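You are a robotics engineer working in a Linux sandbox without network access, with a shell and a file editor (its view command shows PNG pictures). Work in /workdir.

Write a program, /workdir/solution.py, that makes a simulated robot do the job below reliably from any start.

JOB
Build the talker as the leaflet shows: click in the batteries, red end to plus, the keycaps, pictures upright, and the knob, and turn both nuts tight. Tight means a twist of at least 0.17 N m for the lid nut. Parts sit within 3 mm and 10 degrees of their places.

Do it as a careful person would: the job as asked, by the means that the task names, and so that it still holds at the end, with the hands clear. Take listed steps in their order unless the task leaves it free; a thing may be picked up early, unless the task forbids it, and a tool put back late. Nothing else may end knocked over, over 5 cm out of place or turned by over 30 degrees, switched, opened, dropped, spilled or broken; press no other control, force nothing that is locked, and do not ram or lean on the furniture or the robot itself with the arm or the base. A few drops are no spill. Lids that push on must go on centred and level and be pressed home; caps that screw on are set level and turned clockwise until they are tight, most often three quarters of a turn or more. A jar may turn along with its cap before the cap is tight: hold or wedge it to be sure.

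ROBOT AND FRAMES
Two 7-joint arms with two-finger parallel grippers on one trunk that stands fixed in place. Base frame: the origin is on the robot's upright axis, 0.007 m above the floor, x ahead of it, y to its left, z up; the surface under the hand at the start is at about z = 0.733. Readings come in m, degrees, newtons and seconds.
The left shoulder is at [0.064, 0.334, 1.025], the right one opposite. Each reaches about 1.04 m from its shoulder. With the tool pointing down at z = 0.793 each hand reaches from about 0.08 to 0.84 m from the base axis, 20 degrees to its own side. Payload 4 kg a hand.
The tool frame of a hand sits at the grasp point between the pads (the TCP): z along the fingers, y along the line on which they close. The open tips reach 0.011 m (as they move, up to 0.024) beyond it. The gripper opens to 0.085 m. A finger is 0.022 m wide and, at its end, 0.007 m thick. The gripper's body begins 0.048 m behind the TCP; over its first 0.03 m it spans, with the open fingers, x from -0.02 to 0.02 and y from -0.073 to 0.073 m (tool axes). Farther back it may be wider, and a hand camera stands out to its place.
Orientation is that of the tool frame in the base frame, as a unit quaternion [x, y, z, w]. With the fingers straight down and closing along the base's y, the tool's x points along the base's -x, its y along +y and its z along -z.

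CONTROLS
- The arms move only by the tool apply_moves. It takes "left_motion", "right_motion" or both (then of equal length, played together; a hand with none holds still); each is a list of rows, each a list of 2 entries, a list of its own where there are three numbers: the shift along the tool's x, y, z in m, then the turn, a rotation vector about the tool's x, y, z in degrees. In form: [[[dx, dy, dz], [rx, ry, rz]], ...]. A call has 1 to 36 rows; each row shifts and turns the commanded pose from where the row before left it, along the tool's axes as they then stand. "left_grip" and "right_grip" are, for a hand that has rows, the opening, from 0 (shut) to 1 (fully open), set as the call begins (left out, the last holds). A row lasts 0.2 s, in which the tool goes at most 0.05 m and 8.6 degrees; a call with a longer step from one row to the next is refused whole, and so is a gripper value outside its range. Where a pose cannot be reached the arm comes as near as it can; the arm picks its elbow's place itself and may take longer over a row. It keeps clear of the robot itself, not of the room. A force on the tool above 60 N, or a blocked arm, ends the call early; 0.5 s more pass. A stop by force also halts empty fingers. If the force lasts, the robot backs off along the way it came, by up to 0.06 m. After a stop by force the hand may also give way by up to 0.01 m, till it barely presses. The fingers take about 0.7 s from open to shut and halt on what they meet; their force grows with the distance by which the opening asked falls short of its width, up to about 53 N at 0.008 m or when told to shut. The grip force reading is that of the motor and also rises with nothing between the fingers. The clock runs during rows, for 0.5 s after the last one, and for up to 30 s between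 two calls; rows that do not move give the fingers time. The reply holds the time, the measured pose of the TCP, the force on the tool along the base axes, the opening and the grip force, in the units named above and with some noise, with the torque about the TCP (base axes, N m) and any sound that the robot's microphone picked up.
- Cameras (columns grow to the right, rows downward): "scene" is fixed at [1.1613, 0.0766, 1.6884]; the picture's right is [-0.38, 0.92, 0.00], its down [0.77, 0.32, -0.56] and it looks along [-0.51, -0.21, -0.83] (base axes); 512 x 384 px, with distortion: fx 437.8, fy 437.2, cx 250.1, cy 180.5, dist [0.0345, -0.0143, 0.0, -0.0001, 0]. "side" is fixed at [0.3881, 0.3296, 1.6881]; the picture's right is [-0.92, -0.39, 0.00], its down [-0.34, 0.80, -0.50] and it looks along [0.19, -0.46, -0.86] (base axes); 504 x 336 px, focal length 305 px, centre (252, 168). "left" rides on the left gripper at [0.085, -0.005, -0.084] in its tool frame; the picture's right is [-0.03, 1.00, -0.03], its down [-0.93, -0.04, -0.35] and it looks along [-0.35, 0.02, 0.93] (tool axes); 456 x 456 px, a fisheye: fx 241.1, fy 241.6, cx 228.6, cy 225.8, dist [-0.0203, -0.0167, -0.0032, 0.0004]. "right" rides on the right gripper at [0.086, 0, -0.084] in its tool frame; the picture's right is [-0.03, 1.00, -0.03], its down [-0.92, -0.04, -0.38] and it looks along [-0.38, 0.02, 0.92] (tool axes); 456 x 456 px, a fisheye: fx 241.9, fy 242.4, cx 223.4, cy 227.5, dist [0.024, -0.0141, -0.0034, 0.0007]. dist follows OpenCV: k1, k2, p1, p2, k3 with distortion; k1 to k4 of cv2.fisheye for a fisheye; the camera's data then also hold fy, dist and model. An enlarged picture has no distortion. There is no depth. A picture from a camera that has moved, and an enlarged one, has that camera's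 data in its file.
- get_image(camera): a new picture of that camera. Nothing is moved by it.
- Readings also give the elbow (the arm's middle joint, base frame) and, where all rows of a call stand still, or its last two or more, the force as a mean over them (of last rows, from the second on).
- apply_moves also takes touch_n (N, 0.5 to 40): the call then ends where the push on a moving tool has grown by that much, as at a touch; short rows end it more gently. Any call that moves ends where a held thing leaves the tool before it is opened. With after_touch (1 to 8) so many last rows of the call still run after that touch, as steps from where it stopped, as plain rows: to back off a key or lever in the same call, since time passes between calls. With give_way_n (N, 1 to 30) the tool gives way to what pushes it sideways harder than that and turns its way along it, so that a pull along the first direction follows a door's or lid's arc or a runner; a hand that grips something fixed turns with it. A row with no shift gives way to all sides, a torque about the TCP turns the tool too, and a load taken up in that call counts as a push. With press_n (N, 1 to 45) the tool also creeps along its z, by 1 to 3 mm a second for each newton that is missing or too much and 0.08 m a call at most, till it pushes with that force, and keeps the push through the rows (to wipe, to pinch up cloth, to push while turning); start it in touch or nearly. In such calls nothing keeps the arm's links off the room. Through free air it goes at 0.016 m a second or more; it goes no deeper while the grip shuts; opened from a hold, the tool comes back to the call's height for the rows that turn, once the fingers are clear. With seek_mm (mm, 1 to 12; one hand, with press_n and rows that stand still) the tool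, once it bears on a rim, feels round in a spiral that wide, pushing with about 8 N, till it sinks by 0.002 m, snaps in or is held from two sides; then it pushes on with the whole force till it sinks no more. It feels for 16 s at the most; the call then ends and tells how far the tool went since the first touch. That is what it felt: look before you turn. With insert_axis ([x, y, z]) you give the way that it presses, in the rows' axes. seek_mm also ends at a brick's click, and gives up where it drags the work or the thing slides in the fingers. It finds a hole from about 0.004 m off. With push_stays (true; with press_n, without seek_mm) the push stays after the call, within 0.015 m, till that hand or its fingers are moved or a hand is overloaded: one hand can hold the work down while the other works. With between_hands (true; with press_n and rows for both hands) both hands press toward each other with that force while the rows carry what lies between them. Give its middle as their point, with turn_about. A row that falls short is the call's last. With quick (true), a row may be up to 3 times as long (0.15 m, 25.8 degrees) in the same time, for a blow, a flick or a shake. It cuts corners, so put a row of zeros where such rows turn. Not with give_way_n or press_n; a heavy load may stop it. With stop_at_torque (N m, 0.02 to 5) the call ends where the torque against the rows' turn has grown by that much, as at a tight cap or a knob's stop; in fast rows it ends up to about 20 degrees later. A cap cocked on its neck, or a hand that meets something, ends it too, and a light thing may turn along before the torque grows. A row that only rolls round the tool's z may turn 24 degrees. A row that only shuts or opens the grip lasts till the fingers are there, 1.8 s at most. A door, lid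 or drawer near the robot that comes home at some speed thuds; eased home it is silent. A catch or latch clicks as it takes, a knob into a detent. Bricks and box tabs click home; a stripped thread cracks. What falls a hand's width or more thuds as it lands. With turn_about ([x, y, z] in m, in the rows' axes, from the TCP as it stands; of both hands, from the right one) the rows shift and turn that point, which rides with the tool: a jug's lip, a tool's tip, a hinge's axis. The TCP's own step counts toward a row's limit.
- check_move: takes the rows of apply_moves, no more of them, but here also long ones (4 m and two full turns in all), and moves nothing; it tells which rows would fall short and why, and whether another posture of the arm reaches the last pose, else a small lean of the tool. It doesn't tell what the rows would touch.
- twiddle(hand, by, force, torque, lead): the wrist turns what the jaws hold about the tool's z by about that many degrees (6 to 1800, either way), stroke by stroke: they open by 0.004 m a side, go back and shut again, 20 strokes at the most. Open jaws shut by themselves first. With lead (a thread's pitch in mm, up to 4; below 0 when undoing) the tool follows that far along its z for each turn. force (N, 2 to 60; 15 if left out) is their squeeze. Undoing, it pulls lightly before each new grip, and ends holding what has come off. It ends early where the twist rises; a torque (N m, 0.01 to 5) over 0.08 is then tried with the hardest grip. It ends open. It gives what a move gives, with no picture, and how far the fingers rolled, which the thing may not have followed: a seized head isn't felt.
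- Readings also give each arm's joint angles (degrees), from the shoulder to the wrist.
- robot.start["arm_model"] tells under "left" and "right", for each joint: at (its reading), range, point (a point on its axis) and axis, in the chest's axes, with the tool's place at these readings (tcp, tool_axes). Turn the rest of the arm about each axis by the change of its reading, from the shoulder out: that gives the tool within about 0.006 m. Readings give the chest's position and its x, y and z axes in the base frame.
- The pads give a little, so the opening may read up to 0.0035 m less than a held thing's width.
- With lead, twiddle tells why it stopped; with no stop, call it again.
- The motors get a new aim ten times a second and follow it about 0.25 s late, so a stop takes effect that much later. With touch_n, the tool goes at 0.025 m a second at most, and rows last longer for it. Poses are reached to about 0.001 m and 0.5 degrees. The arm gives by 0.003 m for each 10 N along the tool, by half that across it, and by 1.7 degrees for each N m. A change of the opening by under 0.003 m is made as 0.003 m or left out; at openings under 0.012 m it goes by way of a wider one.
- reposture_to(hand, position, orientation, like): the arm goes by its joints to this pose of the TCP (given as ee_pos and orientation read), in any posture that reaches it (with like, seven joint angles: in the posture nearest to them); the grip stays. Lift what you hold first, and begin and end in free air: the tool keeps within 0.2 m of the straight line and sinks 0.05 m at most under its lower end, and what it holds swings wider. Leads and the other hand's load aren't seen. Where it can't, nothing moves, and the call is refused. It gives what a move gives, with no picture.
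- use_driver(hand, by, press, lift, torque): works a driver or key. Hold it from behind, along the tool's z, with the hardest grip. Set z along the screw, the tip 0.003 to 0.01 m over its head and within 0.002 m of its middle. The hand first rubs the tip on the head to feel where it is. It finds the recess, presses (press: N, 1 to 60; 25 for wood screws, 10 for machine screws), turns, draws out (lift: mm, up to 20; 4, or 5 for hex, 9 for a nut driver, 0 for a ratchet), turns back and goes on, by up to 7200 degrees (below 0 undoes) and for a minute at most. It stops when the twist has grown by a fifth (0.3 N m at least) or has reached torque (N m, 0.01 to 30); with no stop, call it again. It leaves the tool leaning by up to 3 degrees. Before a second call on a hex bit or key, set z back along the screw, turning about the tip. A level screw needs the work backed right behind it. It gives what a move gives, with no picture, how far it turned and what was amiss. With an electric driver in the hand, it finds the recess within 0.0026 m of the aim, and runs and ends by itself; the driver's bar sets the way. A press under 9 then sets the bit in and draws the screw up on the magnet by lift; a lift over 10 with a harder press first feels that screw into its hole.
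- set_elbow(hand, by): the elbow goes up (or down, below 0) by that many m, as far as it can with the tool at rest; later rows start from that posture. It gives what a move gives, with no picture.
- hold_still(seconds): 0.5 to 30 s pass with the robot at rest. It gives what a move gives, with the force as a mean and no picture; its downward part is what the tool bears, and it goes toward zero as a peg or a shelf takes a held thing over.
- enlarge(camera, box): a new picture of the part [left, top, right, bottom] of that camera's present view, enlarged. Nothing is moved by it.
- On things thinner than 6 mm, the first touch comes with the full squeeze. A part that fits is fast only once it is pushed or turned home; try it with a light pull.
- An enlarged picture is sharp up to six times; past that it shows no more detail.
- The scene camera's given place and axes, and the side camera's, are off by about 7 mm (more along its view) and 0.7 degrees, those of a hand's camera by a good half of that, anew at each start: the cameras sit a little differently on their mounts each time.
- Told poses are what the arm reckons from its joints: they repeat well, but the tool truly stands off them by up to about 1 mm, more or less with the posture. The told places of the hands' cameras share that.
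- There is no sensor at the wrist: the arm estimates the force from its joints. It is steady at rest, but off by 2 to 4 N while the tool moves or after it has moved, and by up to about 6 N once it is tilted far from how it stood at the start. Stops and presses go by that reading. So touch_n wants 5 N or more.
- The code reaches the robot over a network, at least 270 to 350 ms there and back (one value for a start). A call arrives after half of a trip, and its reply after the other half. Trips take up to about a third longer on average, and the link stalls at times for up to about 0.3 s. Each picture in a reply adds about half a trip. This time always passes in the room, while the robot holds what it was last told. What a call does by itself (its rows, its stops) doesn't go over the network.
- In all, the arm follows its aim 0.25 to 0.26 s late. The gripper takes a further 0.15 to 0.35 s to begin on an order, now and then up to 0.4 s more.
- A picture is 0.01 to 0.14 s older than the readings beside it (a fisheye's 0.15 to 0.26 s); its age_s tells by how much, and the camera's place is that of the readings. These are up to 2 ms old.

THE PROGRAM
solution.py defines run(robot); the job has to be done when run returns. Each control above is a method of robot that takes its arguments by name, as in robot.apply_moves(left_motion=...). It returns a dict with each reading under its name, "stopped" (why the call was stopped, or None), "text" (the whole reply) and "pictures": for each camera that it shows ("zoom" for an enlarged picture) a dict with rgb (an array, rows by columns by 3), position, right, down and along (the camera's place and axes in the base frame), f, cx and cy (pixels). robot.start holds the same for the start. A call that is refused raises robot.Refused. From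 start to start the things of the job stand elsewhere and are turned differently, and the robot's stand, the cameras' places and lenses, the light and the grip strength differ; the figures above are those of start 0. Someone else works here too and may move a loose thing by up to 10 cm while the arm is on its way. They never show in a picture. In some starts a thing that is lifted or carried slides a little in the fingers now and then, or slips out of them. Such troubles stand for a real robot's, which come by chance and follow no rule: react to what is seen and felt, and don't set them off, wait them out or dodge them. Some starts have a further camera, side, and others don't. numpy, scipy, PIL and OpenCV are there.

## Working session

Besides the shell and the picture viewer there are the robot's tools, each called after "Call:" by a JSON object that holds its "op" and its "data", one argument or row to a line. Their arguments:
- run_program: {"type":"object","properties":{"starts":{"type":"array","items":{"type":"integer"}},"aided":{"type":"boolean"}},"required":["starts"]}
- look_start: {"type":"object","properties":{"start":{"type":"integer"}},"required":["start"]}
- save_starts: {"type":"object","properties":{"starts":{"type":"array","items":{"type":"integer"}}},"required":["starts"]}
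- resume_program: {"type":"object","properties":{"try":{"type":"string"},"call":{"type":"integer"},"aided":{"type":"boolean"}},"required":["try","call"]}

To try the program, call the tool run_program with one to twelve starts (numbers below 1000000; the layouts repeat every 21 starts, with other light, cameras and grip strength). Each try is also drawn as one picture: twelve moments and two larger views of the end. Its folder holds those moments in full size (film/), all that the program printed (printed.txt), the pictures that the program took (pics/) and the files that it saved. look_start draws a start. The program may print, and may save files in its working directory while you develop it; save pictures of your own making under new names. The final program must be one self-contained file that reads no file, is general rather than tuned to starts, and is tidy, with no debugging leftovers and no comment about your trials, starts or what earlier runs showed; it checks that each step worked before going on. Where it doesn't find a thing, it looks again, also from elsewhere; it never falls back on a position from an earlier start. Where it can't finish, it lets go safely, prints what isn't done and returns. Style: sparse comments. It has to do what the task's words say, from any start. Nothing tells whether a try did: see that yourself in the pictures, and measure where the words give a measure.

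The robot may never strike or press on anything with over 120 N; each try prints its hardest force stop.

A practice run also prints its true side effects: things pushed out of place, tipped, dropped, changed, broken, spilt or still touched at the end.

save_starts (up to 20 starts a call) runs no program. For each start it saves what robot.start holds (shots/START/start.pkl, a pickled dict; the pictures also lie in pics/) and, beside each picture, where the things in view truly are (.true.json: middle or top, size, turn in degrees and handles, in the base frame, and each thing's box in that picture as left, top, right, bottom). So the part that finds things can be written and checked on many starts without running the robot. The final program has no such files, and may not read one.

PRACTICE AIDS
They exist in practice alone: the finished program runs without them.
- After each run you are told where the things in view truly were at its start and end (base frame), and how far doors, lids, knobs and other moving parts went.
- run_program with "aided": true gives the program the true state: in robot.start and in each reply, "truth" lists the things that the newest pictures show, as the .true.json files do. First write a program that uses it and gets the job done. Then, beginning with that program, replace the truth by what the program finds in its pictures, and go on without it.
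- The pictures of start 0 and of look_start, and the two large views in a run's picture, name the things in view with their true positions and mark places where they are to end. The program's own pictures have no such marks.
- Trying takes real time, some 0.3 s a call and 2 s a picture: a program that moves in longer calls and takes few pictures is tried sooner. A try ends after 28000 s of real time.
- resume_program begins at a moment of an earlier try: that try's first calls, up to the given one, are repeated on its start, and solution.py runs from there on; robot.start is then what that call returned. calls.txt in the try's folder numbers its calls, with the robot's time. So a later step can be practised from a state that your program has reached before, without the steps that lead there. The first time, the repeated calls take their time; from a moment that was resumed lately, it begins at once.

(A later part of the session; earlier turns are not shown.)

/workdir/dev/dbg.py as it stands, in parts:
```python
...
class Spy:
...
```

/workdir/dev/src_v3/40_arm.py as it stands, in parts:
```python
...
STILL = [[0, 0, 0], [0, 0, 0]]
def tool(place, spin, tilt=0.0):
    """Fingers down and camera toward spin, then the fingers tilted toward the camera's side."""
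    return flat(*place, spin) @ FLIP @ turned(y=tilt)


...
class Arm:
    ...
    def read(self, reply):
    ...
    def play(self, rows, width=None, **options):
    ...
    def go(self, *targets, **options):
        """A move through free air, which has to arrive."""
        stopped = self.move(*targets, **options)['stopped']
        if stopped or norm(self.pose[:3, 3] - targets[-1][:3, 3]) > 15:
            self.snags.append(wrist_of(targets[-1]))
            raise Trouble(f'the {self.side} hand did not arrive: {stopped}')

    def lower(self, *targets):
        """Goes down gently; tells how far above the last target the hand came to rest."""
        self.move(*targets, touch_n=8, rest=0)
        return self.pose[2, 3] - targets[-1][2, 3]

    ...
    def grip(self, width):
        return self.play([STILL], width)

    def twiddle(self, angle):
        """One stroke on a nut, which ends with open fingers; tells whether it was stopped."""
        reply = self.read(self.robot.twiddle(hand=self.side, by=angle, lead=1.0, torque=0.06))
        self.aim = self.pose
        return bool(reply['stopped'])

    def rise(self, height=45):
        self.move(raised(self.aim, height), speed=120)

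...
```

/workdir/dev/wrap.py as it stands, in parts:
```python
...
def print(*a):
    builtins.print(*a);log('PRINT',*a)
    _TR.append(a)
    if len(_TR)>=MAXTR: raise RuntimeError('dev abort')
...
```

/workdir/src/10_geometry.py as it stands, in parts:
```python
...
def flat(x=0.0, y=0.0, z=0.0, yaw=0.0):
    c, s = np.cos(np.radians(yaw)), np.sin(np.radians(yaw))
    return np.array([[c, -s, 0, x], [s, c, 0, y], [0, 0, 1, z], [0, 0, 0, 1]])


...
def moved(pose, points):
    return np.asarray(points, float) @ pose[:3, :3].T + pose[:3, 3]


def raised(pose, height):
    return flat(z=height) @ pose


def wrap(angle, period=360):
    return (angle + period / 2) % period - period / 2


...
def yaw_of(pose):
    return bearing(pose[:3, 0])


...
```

```bash
cd /workdir; cat src/80_job*; cat dev/x15.py; cat dev/ed.py; cat build.py; cat dev/dbg.py
```

```text
# ---------------------------------------------------------------- the job

HOVER = 45
CLICK_FORCE = 38
TIGHT = 0.4  # N m; well above the twist asked for, as the reading is rough
FREE_THREAD = 1400  # a nut runs about this far before it meets the lid
NUT_OPENING = 32

Load = namedtuple('Load', 'part grasp')


def in_turn(choices, count):
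    return choices[count % len(choices)]


class Builder(Planner):
    def __init__(self, robot):
        super().__init__(robot)
        self.troubles = Trouble, robot.Refused
        self.handled = None

    def take(self, arm, part, grasp):
        self.handled = part
        self.travel(arm, raised(part.pose @ grasp.pose, HOVER), grasp.width + 2 * PICK_GAP)
        fallen = part.toppled or self.is_perched(part)
        if not fallen:
            self.sight(arm, part)
        hand = part.pose @ grasp.pose
        if arm.lower(raised(hand, HOVER - 8), hand) > (6 if fallen else 3):
            raise Trouble(f'the fingers met something above the {part.name}')
        arm.grip(0)
        if not max(grasp.width - 4, 1) < arm.width < grasp.width + (8 if fallen else 3):
            raise Trouble(f'the fingers missed the {part.name}')
        arm.held = inv(arm.pose) @ part.pose

    def lift(self, arm, part, grasp):
        self.take(arm, part, grasp)
        arm.load, part.wound = Load(part, grasp), 0
        arm.go(raised(arm.pose, 20), rest=0)

    def aim(self, arm, goal):
        """The tool pose that brings the held part to the goal."""
        shape, pose = arm.load.part.shape, arm.pose @ arm.held
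        if shape.round:
            goal = flat(*goal[:3, 3], yaw_of(pose))
        if tilt_of(pose) < (1 if shape.big else 5):
            pose = levelled(pose, pose[2, 3])
        return goal @ inv(pose) @ arm.pose

    def set_down(self, arm, place, grasp, margin=None):
        part, leeway = arm.load.part, 14
        self.travel(arm, raised(place @ grasp.pose, 25), margin=margin)
        with contextlib.suppress(Trouble):
            arm.find_load()
            leeway = 7
        hand = self.aim(arm, place)
        if arm.lower(raised(hand, 18), raised(hand, -0.5)) > leeway:
            self.clutter = np.vstack([self.clutter, moved(place, part.shape.tops)])
            raise Trouble(f'something lies where the {part.name} was to be set down')
        part.pose = place
        arm.let_go(PICK_GAP)

    def shift(self, part, case_pose, lane=None, margin=None):
        picks = self.holds(part, part.pose)
        place, holds = self.stopover(part, picks, case_pose, lane)
        arm, first, last = self.choose(part, picks, holds)
        self.lift(arm, part, first)
        self.set_down(arm, place, last, margin)

    def slide_case(self, part):
        case = self.case
        place, lane, blockers = self.best_lane(part)
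        for other in blockers:
            self.shift(other, place, lane)
        arm, grasp, _ = self.choose(case, self.holds(case, case.pose), self.holds(case, place))
        self.take(arm, case, grasp)
        arm.move(place @ inv(arm.held), speed=50, touch_n=15)
        case.pose = self.on_table(case, arm.pose @ arm.held)
        arm.let_go(PICK_GAP)
        self.sight(arm, case)

    def seat_of(self, part):
        return self.case.pose @ part.seat

    def seat(self, arm, grasp):
        part = arm.load.part
        for _ in range(3):
            self.travel(arm, raised(self.seat_of(part) @ grasp.pose, part.entry + 22))
            arm.find_load()
            if part.shape is not LID:
                self.sight(arm, self.case)
            hand = self.aim(arm, self.seat_of(part))
            arm.clicked = False
            arm.lower(raised(hand, part.entry + 18), raised(hand, -2))
            for options in ({}, {'seek_mm': 3}):
                if part.shape is not CELL and arm.pose[2, 3] > hand[2, 3] + 3.3 and not arm.clicked:
                    arm.bear_down(**options)
            if arm.clicked or arm.pose[2, 3] < hand[2, 3] + (8 if part.shape is CELL else 4):
                return
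            arm.rise(25)
        raise Trouble(f'the {part.name} does not go into its place')

    def click_in(self, arm, part):
        """Presses the held part home; where the fingers slide on it, pushes on its middle instead."""
        axes, arm.load = arm.pose[:3, :3], None
        if not arm.clicked:
            arm.press(CLICK_FORCE)
        arm.let_go(SEAT_GAP)
        heel = np.clip(120 * axes[2, 0], -10, 10)
        for x, y in ((0, 0), (3, 0), (-3, 0), (0, 2), (0, -2)):
            if not arm.clicked:
                self.sight(arm, self.case)
                top = moved(self.seat_of(part), (0, 0, part.shape.bounds[1, 2]))
                hand = frame(top, axes) @ flat(heel + x, y, -tip_depth(0))
                arm.grip(0)
                arm.lower(raised(hand, 15), hand)
                arm.press(CLICK_FORCE + 2)
                arm.rise()
        if not arm.clicked:
            raise Trouble(f'the {part.name} does not click')
        self.count_in(part, part.seat)

    def straddle(self, arm, part, grasp):
        """Brings the open fingers down round a nut that sits on its stud."""
        self.travel(arm, raised(self.seat_of(part) @ grasp.pose, 35), NUT_OPENING, margin=12)
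        self.sight(arm, self.case)
        hand = self.seat_of(part) @ grasp.pose
        if arm.lower(raised(hand, 25), raised(hand, -1.5)) > 5:
            raise Trouble('the fingers met something above the nut')

    def follow_case(self, arm, part):
        """Finds the case after a stroke on a nut; tells whether it has turned along."""
        before = self.case.pose
        for angle in range(0, STROKE + 1, 10):
            with contextlib.suppress(Trouble):
                pose = arm.find(self.case, before @ part.seat @ flat(yaw=-angle) @ inv(part.seat), LYING)
                if abs(six_of(inv(before) @ pose)).max() > 2:
                    self.case.pose = self.on_table(self.case, pose)
                return yaw_of(inv(pose) @ before) > 4
        raise Trouble('the case has moved')

    def tighten(self, arm, part, grasp):
        """Runs the nut down; for the last bit a push holds the talker still on the table."""
        arm.load, firm = None, 0
        for _ in range(60):
            stroke = 10 if firm or part.wound >= FREE_THREAD else STROKE
            stopped = arm.twiddle(stroke)
            part.wound += stroke
            firm = firm + 1 if self.follow_case(arm, part) or stopped else 0
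            arm.go(raised(self.seat_of(part) @ grasp.pose, -1.5), width=NUT_OPENING, rest=0)
            if firm:
                arm.grip(0)
                if arm.width < 18:
                    break
                arm.play([STILL] * 3 + [[[0, 0, 0], [0, 0, 2]]] * 11,
                         press_n=min(0.45 * arm.squeeze, 18), stop_at_torque=TIGHT)
                arm.let_go(4)
                if self.follow_case(arm, part) or firm == 2:
                    return
                self.straddle(arm, part, grasp)
        raise Trouble('a nut does not get tight')

    def inspect(self, arm, part):
        """Looks whether the part sits right, if need be from several sides."""
        whole = Part('talker', self.case.shape.joined(part.shape, part.seat))
        arm.grip(OPEN)
        for eye in itertools.chain([arm], self.tour(self.seat_of(part)[:3, 3], 240, 4)):
            with contextlib.suppress(Trouble):
                case = eye.find(whole, self.case.pose, LYING)
                pose = inv(case) @ eye.find(part, case @ part.seat, *((LOOSE, 8) if part.shape.big else (SEATED,)))
                off = six_of(inv(part.seat) @ pose)
                if (max(norm(off[:3]), case[2, 3] - self.height) < (2.8 if part.shape.big else 2.2)
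                        and norm(off[3:5 if part.shape.round else 6]) < 1.5):
                    self.case.pose = self.on_table(self.case, case)
                    self.count_in(part, levelled(pose, part.seat[2, 3]) if part.shape.big else part.seat)
                    return
        raise Trouble(f'the {part.name} does not sit right')

    def count_in(self, part, pose):
        """From here on the part is a piece of the case."""
        self.loose.remove(part)
        self.fitted.append(part)
        grips = self.case.grasps
        if part.shape is LID:
            grips = [grasp._replace(pose=pose @ grasp.pose) for grasp in part.grasps]
        self.case.shape = self.case.shape.joined(part.shape, pose)
        self.case.forms = {self.case.shape: grips}
        if part.shape is BOARD:
            for other in self.loose[:len(KEYS)]:
                other.seat = pose @ inv(BOARD_SEAT) @ other.seat

    def is_on_stud(self, part):
        return part.shape is NUT and apart(part.pose, self.seat_of(part)) < 3.5

    def advance(self, part):
        """Does the next thing that it takes to get the part into its place."""
        picks, seats = self.holds(part, part.pose), self.seat_holds(part, self.case.pose)
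        arm, first, last = self.choose(part, seats if self.is_on_stud(part) else picks, seats)
        if self.is_on_stud(part):
            self.straddle(arm, part, last)
            self.fasten(arm, part, last)
        elif least(seats) > DETOUR:
            self.slide_case(part)
        elif least(picks + kept(part, seats)) >= least(picks) + least(seats) + DETOUR:
            self.shift(part, self.case.pose)
        else:
            if part.shape is LID:  # once in the hand, it hides the case
                self.travel(arm, raised(self.seat_of(part) @ last.pose, HOVER), OPEN)
                self.sight(arm, self.case)
            self.lift(arm, part, first)
            self.seat(arm, last)
            self.fasten(arm, part, last)

    def fasten(self, arm, part, grasp):
        if part.clicks:
            self.click_in(arm, part)
            return
        if part.shape is NUT:
            self.tighten(arm, part, grasp)
        else:
            arm.let_go(SEAT_GAP)
        self.inspect(arm, part)

    def share_out(self):
        """Of two like parts, gives each seat the one that is easier to bring there."""
        twins = self.loose[:2]
        if len(twins) == 2 and twins[0].shape is twins[1].shape and not self.is_perched(twins[0]):
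            picks = [self.holds(part, part.pose) for part in twins]
            seats = [kept(part, self.seat_holds(part, self.case.pose)) for part in twins]
            costs = least(np.array(picks)[:, None] + seats).clip(0, 2 * AWKWARD)
            if costs[::-1].trace() < costs.trace():
                twins[0].pose, twins[1].pose = twins[1].pose, twins[0].pose

    def fit_next(self):
        part = self.loose[0]
        for _ in range(5):
            self.share_out()
            self.advance(part)
            if part in self.fitted:
                return
        raise Trouble(f'there is no way to bring the {part.name} to its place')

    def clear_hands(self):
        for arm in self.arms:
            load, arm.load = arm.load, None
            if load:
                arm.grip(0)
            if load and arm.width > 5:
                arm.load = load
                arm.rise(25)
                picks = self.only(arm, *load)
                place, holds = self.stopover(load.part, picks, self.case.pose)
                self.set_down(arm, place, self.choose(load.part, picks, holds)[2], margin=30)
            elif arm.pose[2, 3] < self.height + 130:
                arm.let_go(SEAT_GAP)

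    def examine(self, part):
        """Looks from several sides for a part near its last place, however it may lie."""
        guess, big, tops = self.on_table(part, part.pose), part.shape.big, self.obstacles(part)
        point = guess[:3, 3] + 25 * UP
        views = [arm.look(point, part.shape.radius + 90) for arm in self.tour(point, 340 if big else 260, 3)]
        taken = [other.shape.middle(other.pose if other in self.loose else self.seat_of(other))
                 for other in self.loose + self.fitted if other is not part and not (big or other.shape.big)]
        fits = [(CONFIRMED + 0.05, None, None)]
        for shape in part.forms if len(views) > 1 else ():
            for share, pose in fits_of_fallen(views, shape, guess, np.reshape(taken, (-1, 3))):
                below = tops[norm(tops[:, :2] - pose[:2, 3], axis=1) < shape.radius + 3, 2]
                hovers = pose[2, 3] - shape.rest > below.max(initial=self.height) + 5
                fits.append((share - shape.doubt - 0.15 * hovers - tilt_of(pose) / 400, shape, pose))
        _, shape, pose = best_of(fits)
        if shape:
            part.shape, part.pose, part.searches = shape, pose, 0
            if not self.is_perched(part):
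                part.pose = self.on_table(part, shape.laid_flat(pose))
        return bool(shape)

    def tip(self, part, goal):
        """Takes a toppled part with the hand tilted one way and sets it down tilted the other way."""
        arm, grasp, hand = self.righting(part, goal)
        self.lift(arm, part, grasp)
        self.travel(arm, hand)
        clearance = moved(hand @ arm.held, part.shape.edges[:, :3])[:, 2].min() - self.height
        arm.lower(raised(hand, -clearance - 1))
        arm.let_go(12)

    def stand_up(self, part):
        self.handled = part
        for extra in (0, 0, 6, 6, -6, -6, 0, 0):
            if not self.examine(part):
                break
            if not part.toppled:
                return
            self.tip(part, part.shape.goal + extra)
        raise Trouble(f'the {part.name} has toppled over')

    def recover(self):
        """Empties the hands, finds everything anew, and stands what has fallen on the bare table."""
        self.clear_hands()
        part, things = self.handled, [self.case, *self.loose]
        found = part in self.loose and self.examine(part)
        if part in self.loose and not found:
            part.shape = in_turn(list(part.forms), part.searches)
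            part.searches += 1
        missing = self.survey([other for other in things if not (found and other is part)])
        if part in missing and part in self.loose:  # it may lie on one of the big things
            part.pose = in_turn([other.pose for other in things if other.shape.big], part.searches - 1)
        if part in missing or self.loose[0] in missing:
            self.handled = part if part in missing else self.loose[0]
            raise Trouble(f'not to be seen: {names(missing)}')
        for other in self.loose:
            if other.toppled:
                self.stand_up(other)
        if found and self.is_perched(part) and not self.is_on_stud(part):
            self.shift(part, self.case.pose, margin=30)

    def persist(self, step, remedy=None):
        for attempt in range(10):
            try:
                if attempt and remedy:
                    remedy()
                step()
                return
            except self.troubles as trouble:
                print(f'Trying again: {trouble}')
        raise Trouble('ten tries did not do it')

    def build(self):
        self.persist(self.calibrate)
        self.persist(self.take_stock)
        while self.loose:
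            self.persist(self.fit_next, self.recover)


def run(robot):
    builder = Builder(robot)
    try:
        builder.build()
        print('The talker is built.')
    except Trouble as trouble:
        print(f'Giving up: {trouble}. Not fitted: {names(builder.loose)}.')
        with contextlib.suppress(*builder.troubles):
            builder.clear_hands()
    for arm in builder.arms:
        with contextlib.suppress(*builder.troubles):
            builder.park(arm)
import builtins
def run(robot):
    robot=Spy(robot)
    side=min(('left','right'),key=lambda s:robot.start[s+'_ee_pos'][2])
    arm=Arm(robot,side)
    home=arm.pose.copy()
    def tr():
        TRUTH.clear()
        for cam in (side,'scene'):
            if 'lid nut' not in TRUTH or 'talker lid' not in TRUTH: robot.get_image(camera=cam)
        if 'lid nut' not in TRUTH or 'talker lid' not in TRUTH: return list(TRUTH)
        n=min(sum([v for k,v in TRUTH.items() if 'nut' in k],[]),key=lambda t:norm(np.array(t['centre'][:2])*1e3-home[:2,3]))
        c=[v for k,v in TRUTH.items() if 'lid' in k and 'nut' not in k][0][0]
        home[:2,3]=np.array(n['centre'][:2])*1e3
        return f"nut-lid {n['yaw']-c['yaw']} lid {c['yaw']}"
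    def stroke(tq,press,closed,dz=0):
        arm.go(raised(home,dz),width=32,rest=0)
        a=arm.grip(0 if closed else 32);p=arm.pose.copy()
        r=arm.play([STILL]*3+[[[0,0,0],[0,0,2]]]*11,stop_at_torque=tq,**({'press_n':press} if press else {}))
        o=f"tq {tq} p {press} c {closed} g {arm.squeeze} {'STOP' if r['stopped'] else '-'} turn {wrap(yaw_of(p)-yaw_of(arm.pose)):.1f} dz {arm.pose[2,3]-p[2,3]:.1f} Fz {r[side+'_ft_force'][2]} Mz {a[side+'_wrist_torque'][2]} {r[side+'_wrist_torque'][2]}"
        m=robot.hold_still(seconds=1.5)[side+'_wrist_torque'][2]
        arm.grip(32);m2=robot.hold_still(seconds=1.5)[side+'_wrist_torque'][2]
        print(o,m,'open',m2,tr())
    print(tr())
    for tq in (0.03,0.06,0.1): stroke(tq,0,0)
    for tq in (0.1,0.15,0.2,0.25,0.3,0.35,0.4): stroke(tq,10,1)
    for tq in (0.2,0.25,0.3,0.35): stroke(tq,6,1,2)
    for tq in (0.2,0.3): stroke(tq,10,1,2)
def sub(f,a,b,n=1):
    f=f if '/' in f else __import__('glob').glob(f'/workdir/src/{f}*')[0]
    s=open(f).read();assert s.count(a)>=1,(f,a);assert n==0 or s.count(a)==1,('many',f,a);open(f,'w').write(s.replace(a,b))
import glob,sys,os
src=os.environ.get('SRC','/workdir/src')
fs=sorted(glob.glob(src+'/*.py'))+['/workdir/dev/'+f for f in sys.argv[1:]]
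s='\n\n'.join(open(f).read().rstrip()+'\n' for f in fs)
compile(s,'solution.py','exec')
open('/workdir/solution.py','w').write(s);print(len(s.splitlines()),'lines')
# ---- dev only
import pickle,time,re,builtins
np.set_printoptions(suppress=True,precision=2,linewidth=200)
def ps(T): return f"[{T[0,3]:.2f} {T[1,3]:.2f} {T[2,3]:.2f} yaw {yaw_of(T):.2f} tilt {min(tilt_of(T),180-tilt_of(T)):.2f}]"
def log(*a):
    with open('log.txt','a') as f: builtins.print(*a,file=f)
def shape_name(sh):
    if isinstance(sh,Toppled): return f'T{tilt_of(sh.turn):.0f}_{len(sh.barrels)}'
    for k,v in {**globals(),**KEYCAPS}.items():
        if v is sh: return k
    return 'other'
_T0=time.time();_N=[0];_Z=[0];_CALL=[0]
def overlay(v,shape,T,txt):
    im=v.rgb.copy()
    e=shape.seen_from(moved(inv(T),v.eye));P=moved(T,e[:,:3]);P=P[v.shows(P)]
    for u in v.project(P): cv2.circle(im,(int(u[0]*16),int(u[1]*16)),12,(255,0,255),-1,cv2.LINE_AA,4)
    cv2.putText(im,txt,(4,16),0,.5,(255,255,0),1)
    return im
_locate=View.locate
def locate(self,shape,guess,reach,swing,slack=LYING):
    q,T=_locate(self,shape,guess,reach,swing,slack)
    if _QUIET[0] or self.size[0]>1000: return q,T
    _LG[0]=guess;_N[0]+=1;n=shape_name(shape)
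    log(f'   fit{_N[0]} {n} q={q:.2f}',ps(T),'d',six_of(inv(guess)@T))
    cv2.imwrite(f'fit{_N[0]:03d}_{n}.jpg',overlay(self,shape,T,f'{_N[0]} {n} {q:.2f}')[...,::-1],[1,92])
    with open('fits.pkl','ab') as f: pickle.dump(dict(n=_N[0],shape=n,call=self.call,fix=inv(self.told)@self.pose,screens=self.screens,guess=guess,reach=reach,swing=swing,slack=slack,q=q,T=T),f)
    return q,T
View.locate=locate
_QUIET=[0];_hunt=View.hunt
def hunt(self,shape,*a):
    _QUIET[0]=1;q,T=_hunt(self,shape,*a);_QUIET[0]=0
    log(f'   hunt {shape_name(shape)} q={q:.2f}',ps(T));return q,T
View.hunt=hunt
_sweep=View.sweep
def sweep(self,shape,*a):
    was=_QUIET[0];_QUIET[0]=1;fits=_sweep(self,shape,*a);_QUIET[0]=was
    q,T=best_of(fits) if shape is CASE else max(fits,key=lambda fit: fit[0] - norm((fit[1] - _LG[0])[:3, 3] * (0.04, 0.04, 0.02)))
    if was: return fits
    log(f'   gauge q={q:.2f}',ps(T),'d',six_of(inv(_LG[0])@T))
    if self.size[0]<1000: cv2.imwrite(f'fit{_N[0]:03d}_g.jpg',overlay(self,shape,T,f'{_N[0]} g {q:.2f}')[...,::-1],[1,92])
    return fits
_LG=[np.eye(4)]
View.sweep=sweep
_ff=fits_of_fallen
def fits_of_fallen(views,shape,guess,taken):
    t=time.time();_QUIET[0]=1;F=_ff(views,shape,guess,taken);q,T=max(F+[(0,guess)],key=lambda f:f[0]-tilt_of(f[1])/400);_QUIET[0]=0
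    _N[0]+=1;n=shape_name(shape)
    key={'CELL':'battery','NUT':'nut','KNOB':'knob','SPEAKER':'speaker','LID':'talker lid','BOARD':'board'}.get(n,n+' keycap')
    if n[0]=='T': key=_KEY[0]
    _KEY[0]=key
    tr=[(np.round(np.array(t['centre'])*1e3),t['yaw'],t.get('tilt')) for k,v in TRUTH.items() if key in k and 'rest' not in k for t in v]
    tr=sorted(tr,key=lambda t:norm(t[0][:2]-guess[:2,3]))[:1]
    log(f'   rum{_N[0]} {n} v{len(views)} q={q:.2f}',ps(T),'guess',guess[:3,3].round(),'truth',*(tr[0] if tr else ()),f'{time.time()-t:.0f}s')
    cv2.imwrite(f'rum{_N[0]:03d}_{n}.jpg',np.hstack([overlay(v,shape,T,f'{_N[0]} {n} {q:.2f}') for v in views])[...,::-1],[1,92])
    with open('rums.pkl','ab') as f: pickle.dump(dict(n=_N[0],shape=n,views=[dict(call=v.call,fix=inv(v.told)@v.pose,screens=v.screens) for v in views],guess=guess,taken=taken,q=q,T=T,truth=tr),f)
    return F
_KEY=['']
_vinit=View.__init__
def vinit(self,picture,*a,**k):
    _vinit(self,picture,*a,**k);self.call=picture.get('call')
View.__init__=vinit
TRUTH={};MAXT=6000
class Spy:
    def __init__(s,robot):
        s._r=robot;s.start=robot.start;s.Refused=robot.Refused;s.note(robot.start)
    def note(s,o):
        if o.get('truth'):
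            for n in {t['name'] for t in o['truth']}: TRUTH[n]=[t for t in o['truth'] if t['name']==n]
    def __getattr__(s,name):
        def f(**k):
            _CALL[0]+=1
            if time.time()-_T0>MAXT: raise RuntimeError('dev time abort')
            o=getattr(s._r,name)(**k);s.note(o)
            if name=='enlarge': o['pictures']['zoom']['call']=_Z[0];_Z[0]+=1
            h=k.get('hand') or ('left' if 'left_motion' in k else 'right')
            if h+'_ee_pos' in o:
                T=frame(np.array(o[h+'_ee_pos'])*1e3,Rotation.from_quat(o[h+'_orientation']).as_matrix())
                opt={a:(len(b) if 'motion' in a else b if isinstance(b,bool) else np.round(b,3).tolist()) for a,b in k.items() if a not in('hand','like','position','orientation')}
                ex={a:b for a,b in o.items() if not a.startswith(('left_','right_','chest','left joints','right joints')) and a not in('text','time_s','truth','pictures') and b}
                log(_CALL[0],o['time_s'],f'({time.time()-_T0:.0f})',name[:5],h[0],*[f'{a.split("_")[-1] if a.startswith(h) else a}={b}' for a,b in opt.items()],ps(T),'F',o[h+'_ft_force'],'M',o[h+'_wrist_torque'],'w',round(o[h+'_width']*1e3,1),o[h+'_finger_force'],'j3,7',o[h+'_joint angles'][2],o[h+'_joint angles'][6],*np.round(o[h+'_elbow'][:2],3),ex or '',[l for l in o['text'].split('\n') if ':' not in l and l.strip()] or '')
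            return o
        return f
def true_pose(t,z): return flat(t['centre'][0]*1e3,t['centre'][1]*1e3,z,t['yaw'])

_scan=Arm.scan;_S=[0]
def scan(self):
    v=_scan(self);_S[0]+=1
    cv2.imwrite(f'scan{_S[0]}.png',v.rgb[...,::-1])
    pickle.dump(dict(side=self.side,told=v.told,fix=self.mount_error,f=v.focal,c=v.centre+.5,screens=v.screens),open(f'scan{_S[0]}.pkl','wb'))
    log('scan',_S[0],f'({time.time()-_T0:.0f})')
    return v
Arm.scan=scan
```

```bash
cd /workdir; ls runs | tail -12; cat runs/053*/printed.txt | cut -c1-220; cat dev/nuts.py; cat dev/lg.sh; cat dev/sm.sh; cat dev/wrap.py; cat dev/skip.py
```

```text
050_start1
050_start13
050_start2
050_start3
050_start8
051_start1
051_start10
051_start16
051_start20
051_start5
052_start7
053_start7
[]
tq 0.03 p 0 c 0 g 0.0 STOP turn 0.1 dz -0.9 Fz -0.1 Mz 0.0 -0.01 -0.01 open -0.01 []
tq 0.06 p 0 c 0 g 0.0 - turn 22.4 dz -0.2 Fz -0.8 Mz -0.02 -0.01 -0.02 open -0.02 []
tq 0.1 p 0 c 0 g 0.0 STOP turn 4.1 dz -1.5 Fz -0.6 Mz -0.15 -0.02 -0.02 open -0.02 []
tq 0.1 p 10 c 1 g 22.9 STOP turn 6.8 dz -3.0 Fz -1.5 Mz -0.03 -0.02 0.02 open 0.02 []
tq 0.15 p 10 c 1 g 22.4 STOP turn 7.7 dz -2.7 Fz 0.3 Mz -0.08 -0.01 0.02 open 0.02 []
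tq 0.2 p 10 c 1 g 22.3 STOP turn 8.7 dz -3.3 Fz -1.3 Mz -0.1 0.09 0.08 open 0.07 []
tq 0.25 p 10 c 1 g 23.0 - turn 22.2 dz -3.6 Fz 9.4 Mz 0.04 0.05 0.02 open -0.03 []
tq 0.3 p 10 c 1 g 22.9 - turn 21.9 dz 0.1 Fz 10.2 Mz 0.07 0.05 0.05 open -0.03 []
tq 0.35 p 10 c 1 g 22.6 STOP turn 8.4 dz 0.0 Fz 0.7 Mz -0.29 -0.07 -0.06 open -0.07 []
tq 0.4 p 10 c 1 g 22.2 - turn 21.4 dz -4.0 Fz 9.5 Mz -0.23 0.04 0.04 open -0.06 []
tq 0.2 p 6 c 1 g 22.1 STOP turn 15.7 dz -0.1 Fz 1.1 Mz -0.05 -0.05 -0.04 open 0.01 []
tq 0.25 p 6 c 1 g 22.6 STOP turn 10.3 dz -1.6 Fz -0.8 Mz -0.09 -0.08 -0.06 open -0.07 []
tq 0.3 p 6 c 1 g 23.4 - turn 21.7 dz -4.4 Fz 5.8 Mz -0.1 -0.02 -0.03 open -0.07 []
tq 0.35 p 6 c 1 g 22.5 - turn 21.7 dz -1.0 Fz 5.5 Mz -0.02 -0.06 -0.05 open -0.09 []
tq 0.2 p 10 c 1 g 23.2 STOP turn 3.3 dz -1.9 Fz -0.9 Mz -0.07 -0.16 -0.11 open -0.09 []
tq 0.3 p 10 c 1 g 22.6 STOP turn 9.5 dz -5.9 Fz -1.1 Mz -0.14 0.12 0.14 open 0.17 []
import re,glob,sys
for f in sorted(glob.glob(f'runs/{sys.argv[1]}_*/log.txt')):
    o='';tot=0;yaw=0
    for l in open(f):
        m=re.search(r'yaw ([-\d.]+)',l)
        if l.startswith('## tighten'): o+=' || ';tot=0
        if 'twidd' in l:
            r=re.search(r"rolled': ([-\d.]+)",l);r=float(r[1]) if r else 0;tot+=r
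            if 'stopped' in l: o+=f' stop@{tot:.0f}'
        if 'stop_at_torque' in l:
            o+=f" P{float(re.search(r'press_n=([\d.]+)',l)[1]):.0f}:{(yaw-float(m[1]))%360:.0f}{'S' if 'stopped' in l else ''}/{re.search(r'M \[.*?, .*?, (.*?)\]',l)[1]}@{tot:.0f}"
        if m and re.match(r'\d+ ',l): yaw=float(m[1])
    print(f[9:-8],o)
#!/bin/bash
sed -e 's/ j3,7 [-0-9. ]*/ /' -e 's/apply \([rl]\) /\1 /' -e 's/motion=//' -e 's/insert_axis=[^]]*]//' -e 's/ ([0-9]*)//' -e 's/ M \[[^]]*\]//' -e 's/\([0-9]\.[0-9]\)[0-9] /\1 /g' -e 's/\([0-9]\.[0-9]\)[0-9]\]/\1]/g' -e 's/ yaw / y/' -e 's/ tilt / t/' -e 's/,//g' -e 's/  */ /g' /workdir/runs/$1_start$2/log.txt | sed -e "s/{'stopped': \"stopped in row \([0-9]*\)[^\"]*as was asked[^\"]*\" 'stopped[^\"]*\"[^\"]*\"/{STOP\1/" -e "s/'stopped': \"stopped in row \([0-9]*\)[^\"]*as was asked[^\"]*\"/STOP\1/" | cut -c1-220
#!/bin/bash
# summary of odd things in runs
for d in /workdir/runs/$1_start${2:-*}; do echo "== $(basename $d)"; python3 - <<PY
import re,glob
ctx=''
for l in open('$d/log.txt'):
    l=l.strip()
    if l.startswith('## '): ctx=l[3:]
    m=re.search(r'q=([\d.]+)',l);o=None
    if l.startswith('PRINT'): o=l[:170]
    elif l.startswith(('## slide','## push','## right','## retr')): o=' '
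    elif 'seek' in l: o='seek '+l[l.find('{'):][30:110]
    elif 'repos' in l and 'calib' not in ctx: o=l[:40]
    elif "'heard'" in l and 'snap' not in l: o=l[l.find("'heard"):][:50]
    elif l.startswith('rum'): o=re.sub(' +',' ',l)
    elif 'touch_n=40' in l: o='push '+('snap' if 'snap' in l else 'NO SNAP')
    elif 'blocked' in l or 'reach' in l: o=l[:12]+l[l.find('{'):][:110]
    elif m and not l.startswith('hunt') and 'calib' not in ctx:
        d=[float(x) for x in l[l.rfind('[')+1:-1].split()]
        if float(m[1])<.55 or (l.startswith('gauge') and max(map(abs,d))>2.6) or (not ctx.startswith('take') and max(map(abs,d[:3]))>3.5): o=re.sub(' +',' ',l[:l.find('[')]+l[l.rfind('d ['):])
    if o: print(' ',ctx,'|',o)
PY
done
# ---- dev only: run with logging
import builtins,traceback
def print(*a):
    builtins.print(*a);log('PRINT',*a)
    _TR.append(a)
    if len(_TR)>=MAXTR: raise RuntimeError('dev abort')
_TR=[];MAXTR=6
for _n in ('take','set_down','slide_case','seat','click_in','straddle','examine','tighten','inspect','clear_hands','survey','calibrate','tip','shift'):
    if hasattr(Builder,_n):
        def _w(f,n=_n):
            def g(self,*a,**k):
                log('##',n,*[x.name if isinstance(x,Part) else x.side if isinstance(x,Arm) else f'spin{x.spin} tilt{x.tilt} w{x.width}' if isinstance(x,Grasp) else '' for x in a],f'call {_CALL[0]}')
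                return f(self,*a,**k)
            return g
        setattr(Builder,_n,_w(getattr(Builder,_n)))
_advance=Builder.advance
def _adv(self,part):
    st={k:v for k,v in self.__dict__.items() if k!='arms'}
    def pk(p): return dict(pose=p.pose,seat=p.seat,name=p.name)
    st=dict(height=self.height,clutter=self.clutter,ground=self.ground.sides,airspace=self.airspace.sides,first_yaw=self.first_yaw,
            case=self.case.pose,loose=[pk(p) for p in self.loose],fitted=list(_FITTED),mounts=[a.mount_error for a in self.arms])
    pickle.dump(st,open(f'state_{_CALL[0]:04d}.pkl','wb'))
    log(f'#### advance {part.name} call {_CALL[0]}')
    return _advance(self,part)
Builder.advance=_adv
_FITTED=[];_joined=Shape.joined
def _j(self,other,pose):
    _FITTED.append(pose);return _joined(self,other,pose)
Shape.joined=_j
_run=run
def run(robot):
    try: _run(Spy(robot))
    except Exception: builtins.print(traceback.format_exc()[-600:] if len(_TR)<MAXTR else "dev abort")
# ---- dev only: no nut run-down
def _tg(self,arm,part,grasp):
    arm.load=None;arm.twiddle(STROKE)
    with contextlib.suppress(Trouble): self.sight(arm,self.case)
    arm.rise()
Builder.tighten=_tg
_insp=Builder.inspect
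Builder.inspect=lambda self,arm,part:self.count_in(part,part.seat) if part.shape is NUT else _insp(self,arm,part)
```

```bash
cd /workdir; for n in 031 032 033 034 035 036 037 038 039 040 041 042 043 044 045; do python3 dev/nuts.py $n 2>/dev/null | grep P | sed "s/^/$n /"; done | cut -c1-230; grep -n "twidd" runs/038_start7/log.txt | tail -3 | cut -c1-700
```

```text
038 start11  ||  stop@1431 P15:21S/-0.09@1431 stop@1481 P15:3S/0.13@1481 ||  stop@0 P15:1S/-0.05@0 stop@1 P15:1S/0.22@1 ||  stop@1422 P15:34/0.59@1422 stop@1422 P15:8S/0.03@1422
038 start12  ||  stop@1428 P15:11S/0.07@1428 stop@1428 P15:13S/-0.51@1428 ||  stop@1421 P15:27S/-0.17@1421 stop@1421 P15:1S/-0.52@1421
038 start14  ||  stop@1433 P15:22S/-0.3@1433 stop@1433 P15:2S/-0.37@1433 ||  stop@1421 P15:21S/-0.4@1421 stop@1421 P15:1S/-0.3@1421
038 start15  ||  stop@1421 P15:33S/-0.21@1421 stop@1421 P15:14S/0.1@1421 ||  stop@1421 P15:35/0.23@1421 stop@1421 P15:21S/-0.3@1421
038 start16  ||  stop@1431 P15:25S/-0.18@1431 stop@1431 P15:7S/-0.05@1431 ||  stop@1431 P15:16S/0.02@1431 stop@1431 P15:5S/-0.13@1431
038 start17  ||  stop@1481 P15:18S/0.05@1481 stop@1481 P15:1S/-0.25@1481 ||  stop@1437 P15:13S/-0.09@1437 stop@1437 P15:1S/0.05@1437
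038 start19  ||  stop@1431 P15:19S/-0.21@1431 stop@1431 P15:2S/-0.25@1431 ||  stop@1422 P15:21S/0.01@1422 stop@1422 P15:4S/-0.12@1422
038 start6  ||  stop@1432 P12:35/0.14@1432 stop@1432 P11:35/0.3@1432 ||  stop@1422 P12:35/0.2@1422 stop@1423 P12:35/0.24@1423
038 start7  ||  stop@1432 P10:35/0.1@1432 stop@1432 P10:35/0.04@1432 ||  stop@1432 P10:34/0.23@1432 stop@1432 P10:34/0.08@1432
040 start10  ||  stop@1420 P13:21/0.26@1420 stop@1420 P13:6S/-0.16@1420 ||  stop@1421 P13:21/0.39@1421 stop@1421 P13:21/0.37@1421
040 start11  ||  stop@1420 P18:9S/-0.08@1420 stop@1420 P18:3S/-0.17@1420 ||  stop@1420 P18:17S/-0.09@1420 P18:5S/0.37@1430
040 start18  ||  stop@1420 P14:14S/0.14@1420 stop@1420 P14:3S/0.02@1420 ||  stop@1420 P14:19S/-0.13@1420 stop@1420 P14:1S/-0.28@1420
040 start9  ||  stop@1470 P12:22/0.16@1470 stop@1471 P12:22/0.25@1471 ||  stop@1420 P12:22/0.25@1420 stop@1420 P12:22/0.11@1420
592:505 1374.1 (2427) twidd r by=50 lead=1.0 torque=0.08 [615.80 78.50 799.70 yaw 32.63 tilt 0.23] F [1.6, -0.8, 0.3] M [-0.08, 0.34, 0.04] w 36.0 0.0 j3,7 -2.3 -4.5 0.378 -0.109 {'fingers rolled': 50.0, 'strokes': 1} 
595:508 1390.6 (2447) twidd r by=50 lead=1.0 torque=0.08 [616.30 79.00 800.80 yaw 73.33 tilt 0.16] F [1.5, -0.5, 1.9] M [0.05, 0.37, -0.08] w 35.5 0.2 j3,7 -9.3 33.8 0.386 -0.12 {'stopped': 'the twist at the wrist rose to the torque asked for', 'fingers rolled': 32.0, 'strokes': 2} 
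606:518 1422.9 (2496) twidd r by=50 lead=1.0 torque=0.08 [616.50 78.70 800.50 yaw 81.56 tilt 0.11] F [0.1, -0.7, 0.4] M [-0.04, 0.21, 0.19] w 36.0 0.1 j3,7 -10.1 41.9 0.387 -0.121 {'stopped': 'the twist at the wrist rose to the torque asked for', 'strokes': 2} 
```

```bash
cd /workdir; dev/lg.sh 038 7 | grep -n -B14 -A8 "^396 " | cut -c1-200; ls runs/038_start7/state_*; ls runs/053_start7 runs/053_start7/film
```

```text
462-382 966.1 twidd l by=50 lead=1.0 torque=0.0 [710.1 236.9 800.6 y-145.5 t0.2] F [1.0 0.5 -0.4] w 36.0 0.1 {'fingers rolled': 50.0 'strokes': 1} 
463- fit89 other q=0.8 [672.9 149.8 741.2 y-120.6 t0.0] d [ 0.0 -0.1 0.7 -0. -0. -0.3]
464-384 969.6 l 6 grip=0.376 [710.2 236.9 799.8 y-94.9 t0.1] F [0.5 1.1 -2.3] w 32.0 0.1 
465-385 976.4 twidd l by=50 lead=1.0 torque=0.0 [709.7 237.1 799.3 y-145.3 t0.1] F [-0.1 0.7 -0.2] w 36.0 0.0 {'fingers rolled': 50.0 'strokes': 1} 
466- fit90 other q=0.8 [672.9 149.8 741.1 y-120.6 t0.0] d [-0.0 -0.1 0.5 -0. -0. -0.3]
467-387 979.8 l 6 grip=0.376 [710.7 236.4 800.7 y-95.2 t0.1] F [-0.6 0.6 -1.2] w 32.0 0.2 
468-388 986.3 twidd l by=50 lead=1.0 torque=0.0 [710.6 236.7 800.7 y-145.2 t0.1] F [1.5 1.9 1.4] w 36.0 0.0 {'fingers rolled': 50.0 'strokes': 1} 
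469- fit91 other q=0.8 [673.5 150.1 741.4 y-120.7 t0.0] d [-0.6 0.2 0.8 -0. -0. -0.4]
470-390 989.7 l 6 grip=0.376 [710.0 236.2 800.0 y-95.2 t0.2] F [0.6 1.1 -0.3] w 32.0 0.1 
471-391 996.2 twidd l by=50 lead=1.0 torque=0.0 [709.9 236.6 800.3 y-145.4 t0.2] F [-0.5 0.9 0.5] w 36.0 0.1 {'fingers rolled': 50.0 'strokes': 1} 
472- fit92 other q=0.8 [673.6 149.8 741.4 y-120.7 t0.0] d [-0.3 0.4 0.8 -0. -0. -0.4]
473-393 999.7 l 6 grip=0.376 [710.3 237.1 800.4 y-95.1 t0.3] F [-0.5 1.0 -0.6] w 32.0 0.1 
474-394 1012.9 twidd l by=50 lead=1.0 torque=0.0 [710.5 236.8 800.0 y-99.9 t0.3] F [-1.5 0.0 -1.2] w 36.0 0.1 {'stopped': 'the twist at the wrist rose to the torque asked for' 'fingers rolled': 32.0 '
475- fit93 other q=0.8 [673.1 149.9 741.1 y-120.7 t0.0] d [-0.2 0.0 0.6 -0. 0. -0.4]
476:396 1017.0 l 1 grip=0.376 [710.5 236.8 800.1 y-95.5 t0.3] F [-1.5 0.1 -1.5] w 32.0 0.2 
477-397 1018.6 l 1 grip=0.0 [710.5 237.3 800.3 y-95.1 t0.2] F [-1.4 0.0 -0.1] w 24.0 22.9 
478-398 1023.4 l press_n=10.305 stop_at_torque=0.4 17 [710.6 235.5 796.3 y-129.7 t0.1] F [-1.4 0.2 8.0] w 23.6 22.8 
479-399 1025.6 l 1 grip=0.372 [710.5 235.5 796.2 y-129.7 t0.1] F [0.8 1.0 -1.2] w 31.6 0.1 
480-400 1027.2 l 3 [710.0 237.1 833.9 y-130.3 t0.1] F [-0.8 0.1 -1.3] w 31.6 0.2 
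481-## straddle left nut spin0 tilt0 w24 call 400
482-401 1029.9 l 8 grip=0.376 [710.3 237.3 837.3 y-95.4 t0.2] F [-0.2 0.6 -2.2] w 31.6 0.1 
483- fit94 other q=0.8 [673.8 150.6 741.3 y-121.4 t0.0] d [-1.2 0.2 0.7 -0. -0. -1.1 ]
484-403 1033.8 l touch_n=8 2 [713.1 237.1 800.3 y-96.3 t0.3] F [-0.3 1.0 0.6] w 31.6 0.0 
runs/038_start7/state_0083.pkl
runs/038_start7/state_0101.pkl
runs/038_start7/state_0113.pkl
runs/038_start7/state_0126.pkl
runs/038_start7/state_0137.pkl
runs/038_start7/state_0151.pkl
runs/038_start7/state_0162.pkl
runs/038_start7/state_0176.pkl
runs/038_start7/state_0189.pkl
runs/038_start7/state_0201.pkl
runs/038_start7/state_0213.pkl
runs/038_start7/state_0224.pkl
runs/038_start7/state_0237.pkl
runs/038_start7/state_0249.pkl
runs/038_start7/state_0260.pkl
runs/038_start7/state_0273.pkl
runs/038_start7/state_0288.pkl
runs/038_start7/state_0299.pkl
runs/038_start7/state_0413.pkl
runs/038_start7/state_0527.pkl
runs/053_start7:
calls.txt
film
film.png
log.txt
pics
printed.txt
solution.py

runs/053_start7/film:
00_1014s.png
01_1029s.png
02_1041s.png
03_1065s.png
04_1090s.png
05_1105s.png
06_1133s.png
07_1150s.png
08_1178s.png
09_1209s.png
10_1221s.png
11_1235s.png
```

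View /workdir/runs/053_start7/film.png

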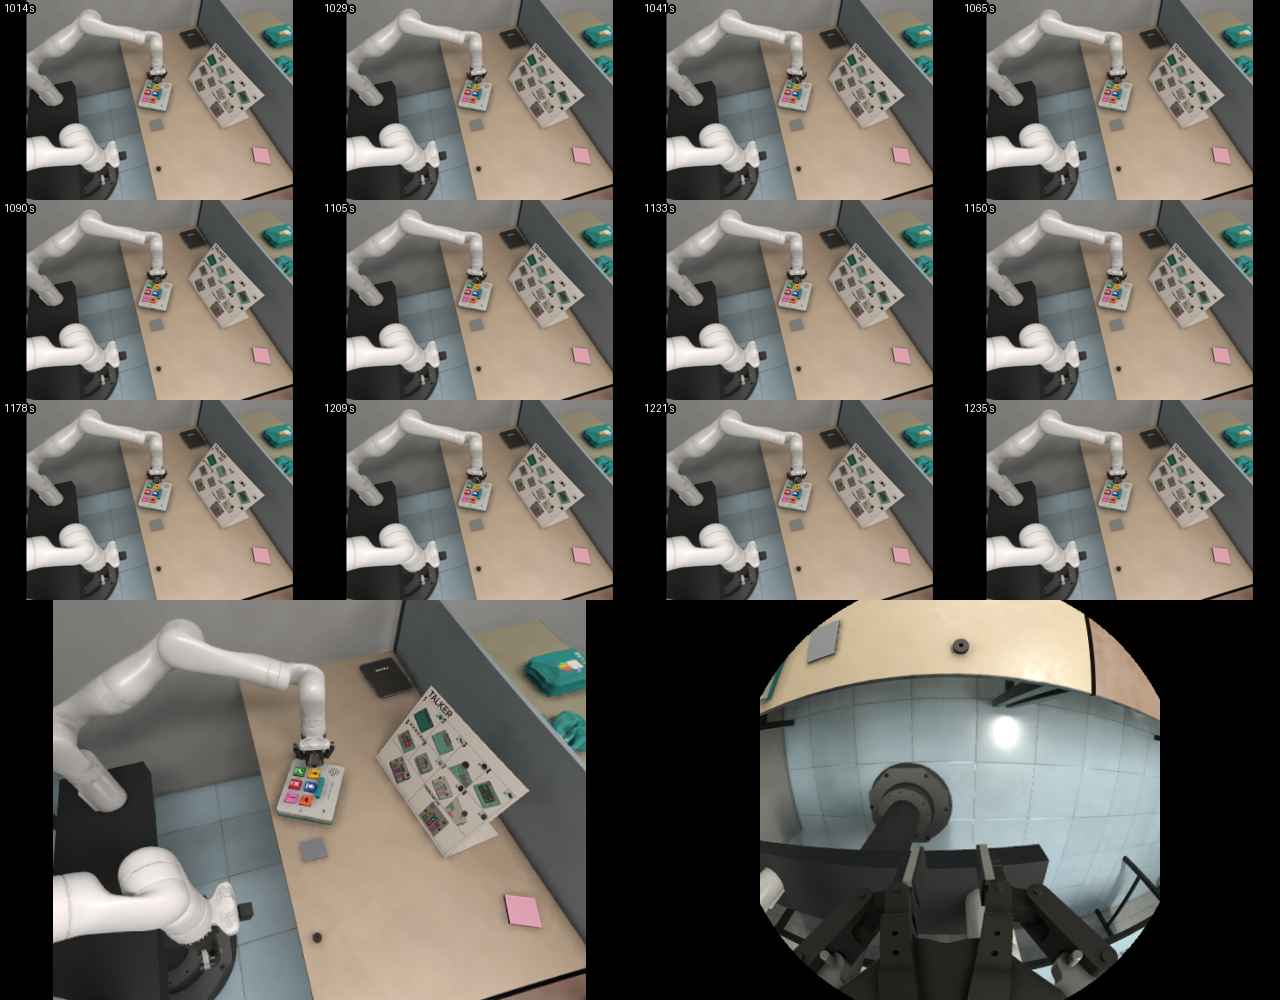

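```bash
cd /workdir; cat > dev/x16.py <<'E'
def run(robot):
    robot=Spy(robot)
    arm=Arm(robot,'left');other=Arm(robot,'right')
    home=arm.pose.copy()
    def tw(tq):
        arm.go(home,width=32,rest=0)
        r=arm.read(robot.twiddle(hand='left',by=16,lead=1.0,torque=tq,force=60));arm.aim=arm.pose
        print('twiddle',tq,r['stopped'],r.get('fingers rolled'),r.get('strokes'),r['left_wrist_torque'])
    def stroke(tq,closed=1):
        arm.go(home,width=32,rest=0)
        a=arm.grip(0 if closed else 32);p=arm.pose.copy()
        r=arm.play([STILL]*3+[[[0,0,0],[0,0,1]]]*20,stop_at_torque=tq)
        print(f"tq {tq} c {closed} g {arm.squeeze} {'STOP' if r['stopped'] else '-'} turn {wrap(yaw_of(p)-yaw_of(arm.pose)):.1f} Mz {a['left_wrist_torque'][2]} {r['left_wrist_torque'][2]}")
        arm.grip(32)
    case=flat(673.1,149.9,741.1,-120.7)
    hand=tool(moved(case,(92,-65,32+24)),-20)
    other.go(raised(hand,120),raised(hand,25),width=0)
    other.lower(raised(hand,-3))
    r=other.play([STILL]*10,press_n=20,push_stays=True);print(r['right_ft_force'])
    for tq in (0.1,0.15,0.2,0.25,0.3): stroke(tq)
    for tq in (0.12,0.17,0.2,0.25,0.3,0.4): tw(tq)
    for tq in (0.1,0.15,0.17,0.2,0.22,0.25,0.3): stroke(tq)
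    for tq in (0.05,0.1): stroke(tq,0)
    other.rise()
E
python3 build.py dbg.py x16.py
```

```text
1830 lines
```

Call:
{"op": "resume_program", "data": {
  "try": "038_start7",
  "call": 396,
  "aided": true
}}

```text
start 7: the program ran to its end; ended at 1190 s after 74 calls; force stops 0; side effects: none; picture: runs/054_start7/film.png
truly, at the start (base frame, m): 
truly, at the end (base frame, m): 
[-3.7, -4.3, 20.1]
tq 0.1 c 1 g 22.6 STOP turn 3.7 Mz -0.06 -0.18
tq 0.15 c 1 g 22.5 STOP turn 2.3 Mz -0.05 -0.04
tq 0.2 c 1 g 22.2 STOP turn 3.3 Mz -0.08 -0.02
tq 0.25 c 1 g 22.8 - turn 19.9 Mz 0.0 -0.09
tq 0.3 c 1 g 23.0 - turn 19.9 Mz 0.08 -0.03
twiddle 0.12 the twist at the wrist rose to the torque asked for 1.0 2 [0.09, 0.03, -0.25]
twiddle 0.17 None 16.0 1 [0.0, -0.12, -0.08]
twiddle 0.2 None 16.0 1 [-0.23, 0.16, -0.19]
twiddle 0.25 None 16.0 1 [-0.18, -0.11, -0.02]
twiddle 0.3 None 16.0 1 [-0.15, -0.1, -0.06]
twiddle 0.4 None 16.0 1 [0.02, 0.26, -0.09]
tq 0.1 c 1 g 23.2 STOP turn 2.3 Mz 0.02 -0.18
tq 0.15 c 1 g 23.2 STOP turn 13.0 Mz -0.01 -0.01
tq 0.17 c 1 g 22.5 STOP turn 2.5 Mz -0.19 -0.17
tq 0.2 c 1 g 22.4 STOP turn 7.9 Mz -0.05 -0.05
tq 0.22 c 1 g 22.5 STOP turn 2.4 Mz 0.0 0.0
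tq 0.25 c 1 g 22.4 - turn 19.7 Mz -0.08 0.0
tq 0.3 c 1 g 22.4 - turn 20.0 Mz -0.03 0.12
tq 0.05 c 0 g 0.1 STOP turn 4.7 Mz 0.07 0.05
tq 0.1 c 0 g 0.0 STOP turn 3.2 Mz -0.03 0.03
```

```bash
cd /workdir; cat > dev/x17.py <<'E'
def run(robot):
    robot=Spy(robot)
    arm=Arm(robot,'left');other=Arm(robot,'right')
    home=arm.pose.copy()
    case=flat(673.1,149.9,741.1,-120.7)
    hand=tool(moved(case,(92,-65,32+24)),-20)
    other.go(raised(hand,120),raised(hand,25),width=0)
    other.lower(raised(hand,-3))
    r=other.play([STILL]*10,press_n=20,push_stays=True);print(r['right_ft_force'])
    for closed in (1,0,1,0):
        arm.go(home,width=32,rest=0);arm.grip(0 if closed else 32)
        M=[arm.play([[[0,0,0],[0,0,1]]]*3)['left_wrist_torque'][2] for _ in range(12)]
        print('turn',closed,M,np.mean(M[1:]).round(3))
    for k in range(3):
        arm.go(raised(home,3),width=32,rest=0);r=arm.grip(0);z=arm.pose[2,3];o=[(0,r['left_ft_force'][2])]
        for _ in range(12):
            r=arm.play([[[0,0,0.001],[0,0,0]]]);o.append((round(float(z-arm.pose[2,3]),1),r['left_ft_force'][2]))
        print('push',arm.squeeze,*[f'{a}:{b}' for a,b in o])
        arm.grip(32)
    arm.go(home)
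    other.rise()
E
python3 build.py dbg.py x17.py; for f in runs/0[34]*/log.txt; do echo -n "$(basename $(dirname $f)):"; grep -E "grip=0.0 " $f | grep -oE "w 2[34]\.[0-9] [0-9.]+" | head -1 | cut -d' ' -f3; echo; done | grep -E ":[0-9]" | tr '\n' ' '
```

```text
1827 lines
030_start1:66.7 031_start2:87.6 031_start20:35.7 031_start3:32.6 031_start4:21.6 031_start5:84.1 031_start7:22.6 031_start8:69.5 038_start11:83.9 038_start12:60.6 038_start14:35.7 038_start15:48.4 038_start16:53.5 038_start17:96.5 038_start19:46.9 038_start6:25.8 038_start7:23.2 040_start10:29.7 040_start11:83.5 040_start18:31.3 040_start9:26.2 044_start0:52.8 044_start4:22.0 044_start5:84.3 045_start12:60.6 045_start4:22.2 047_start12:60.8 047_start4:22.1 048_start12:60.2 048_start4:21.5 048_start7:22.2 
```

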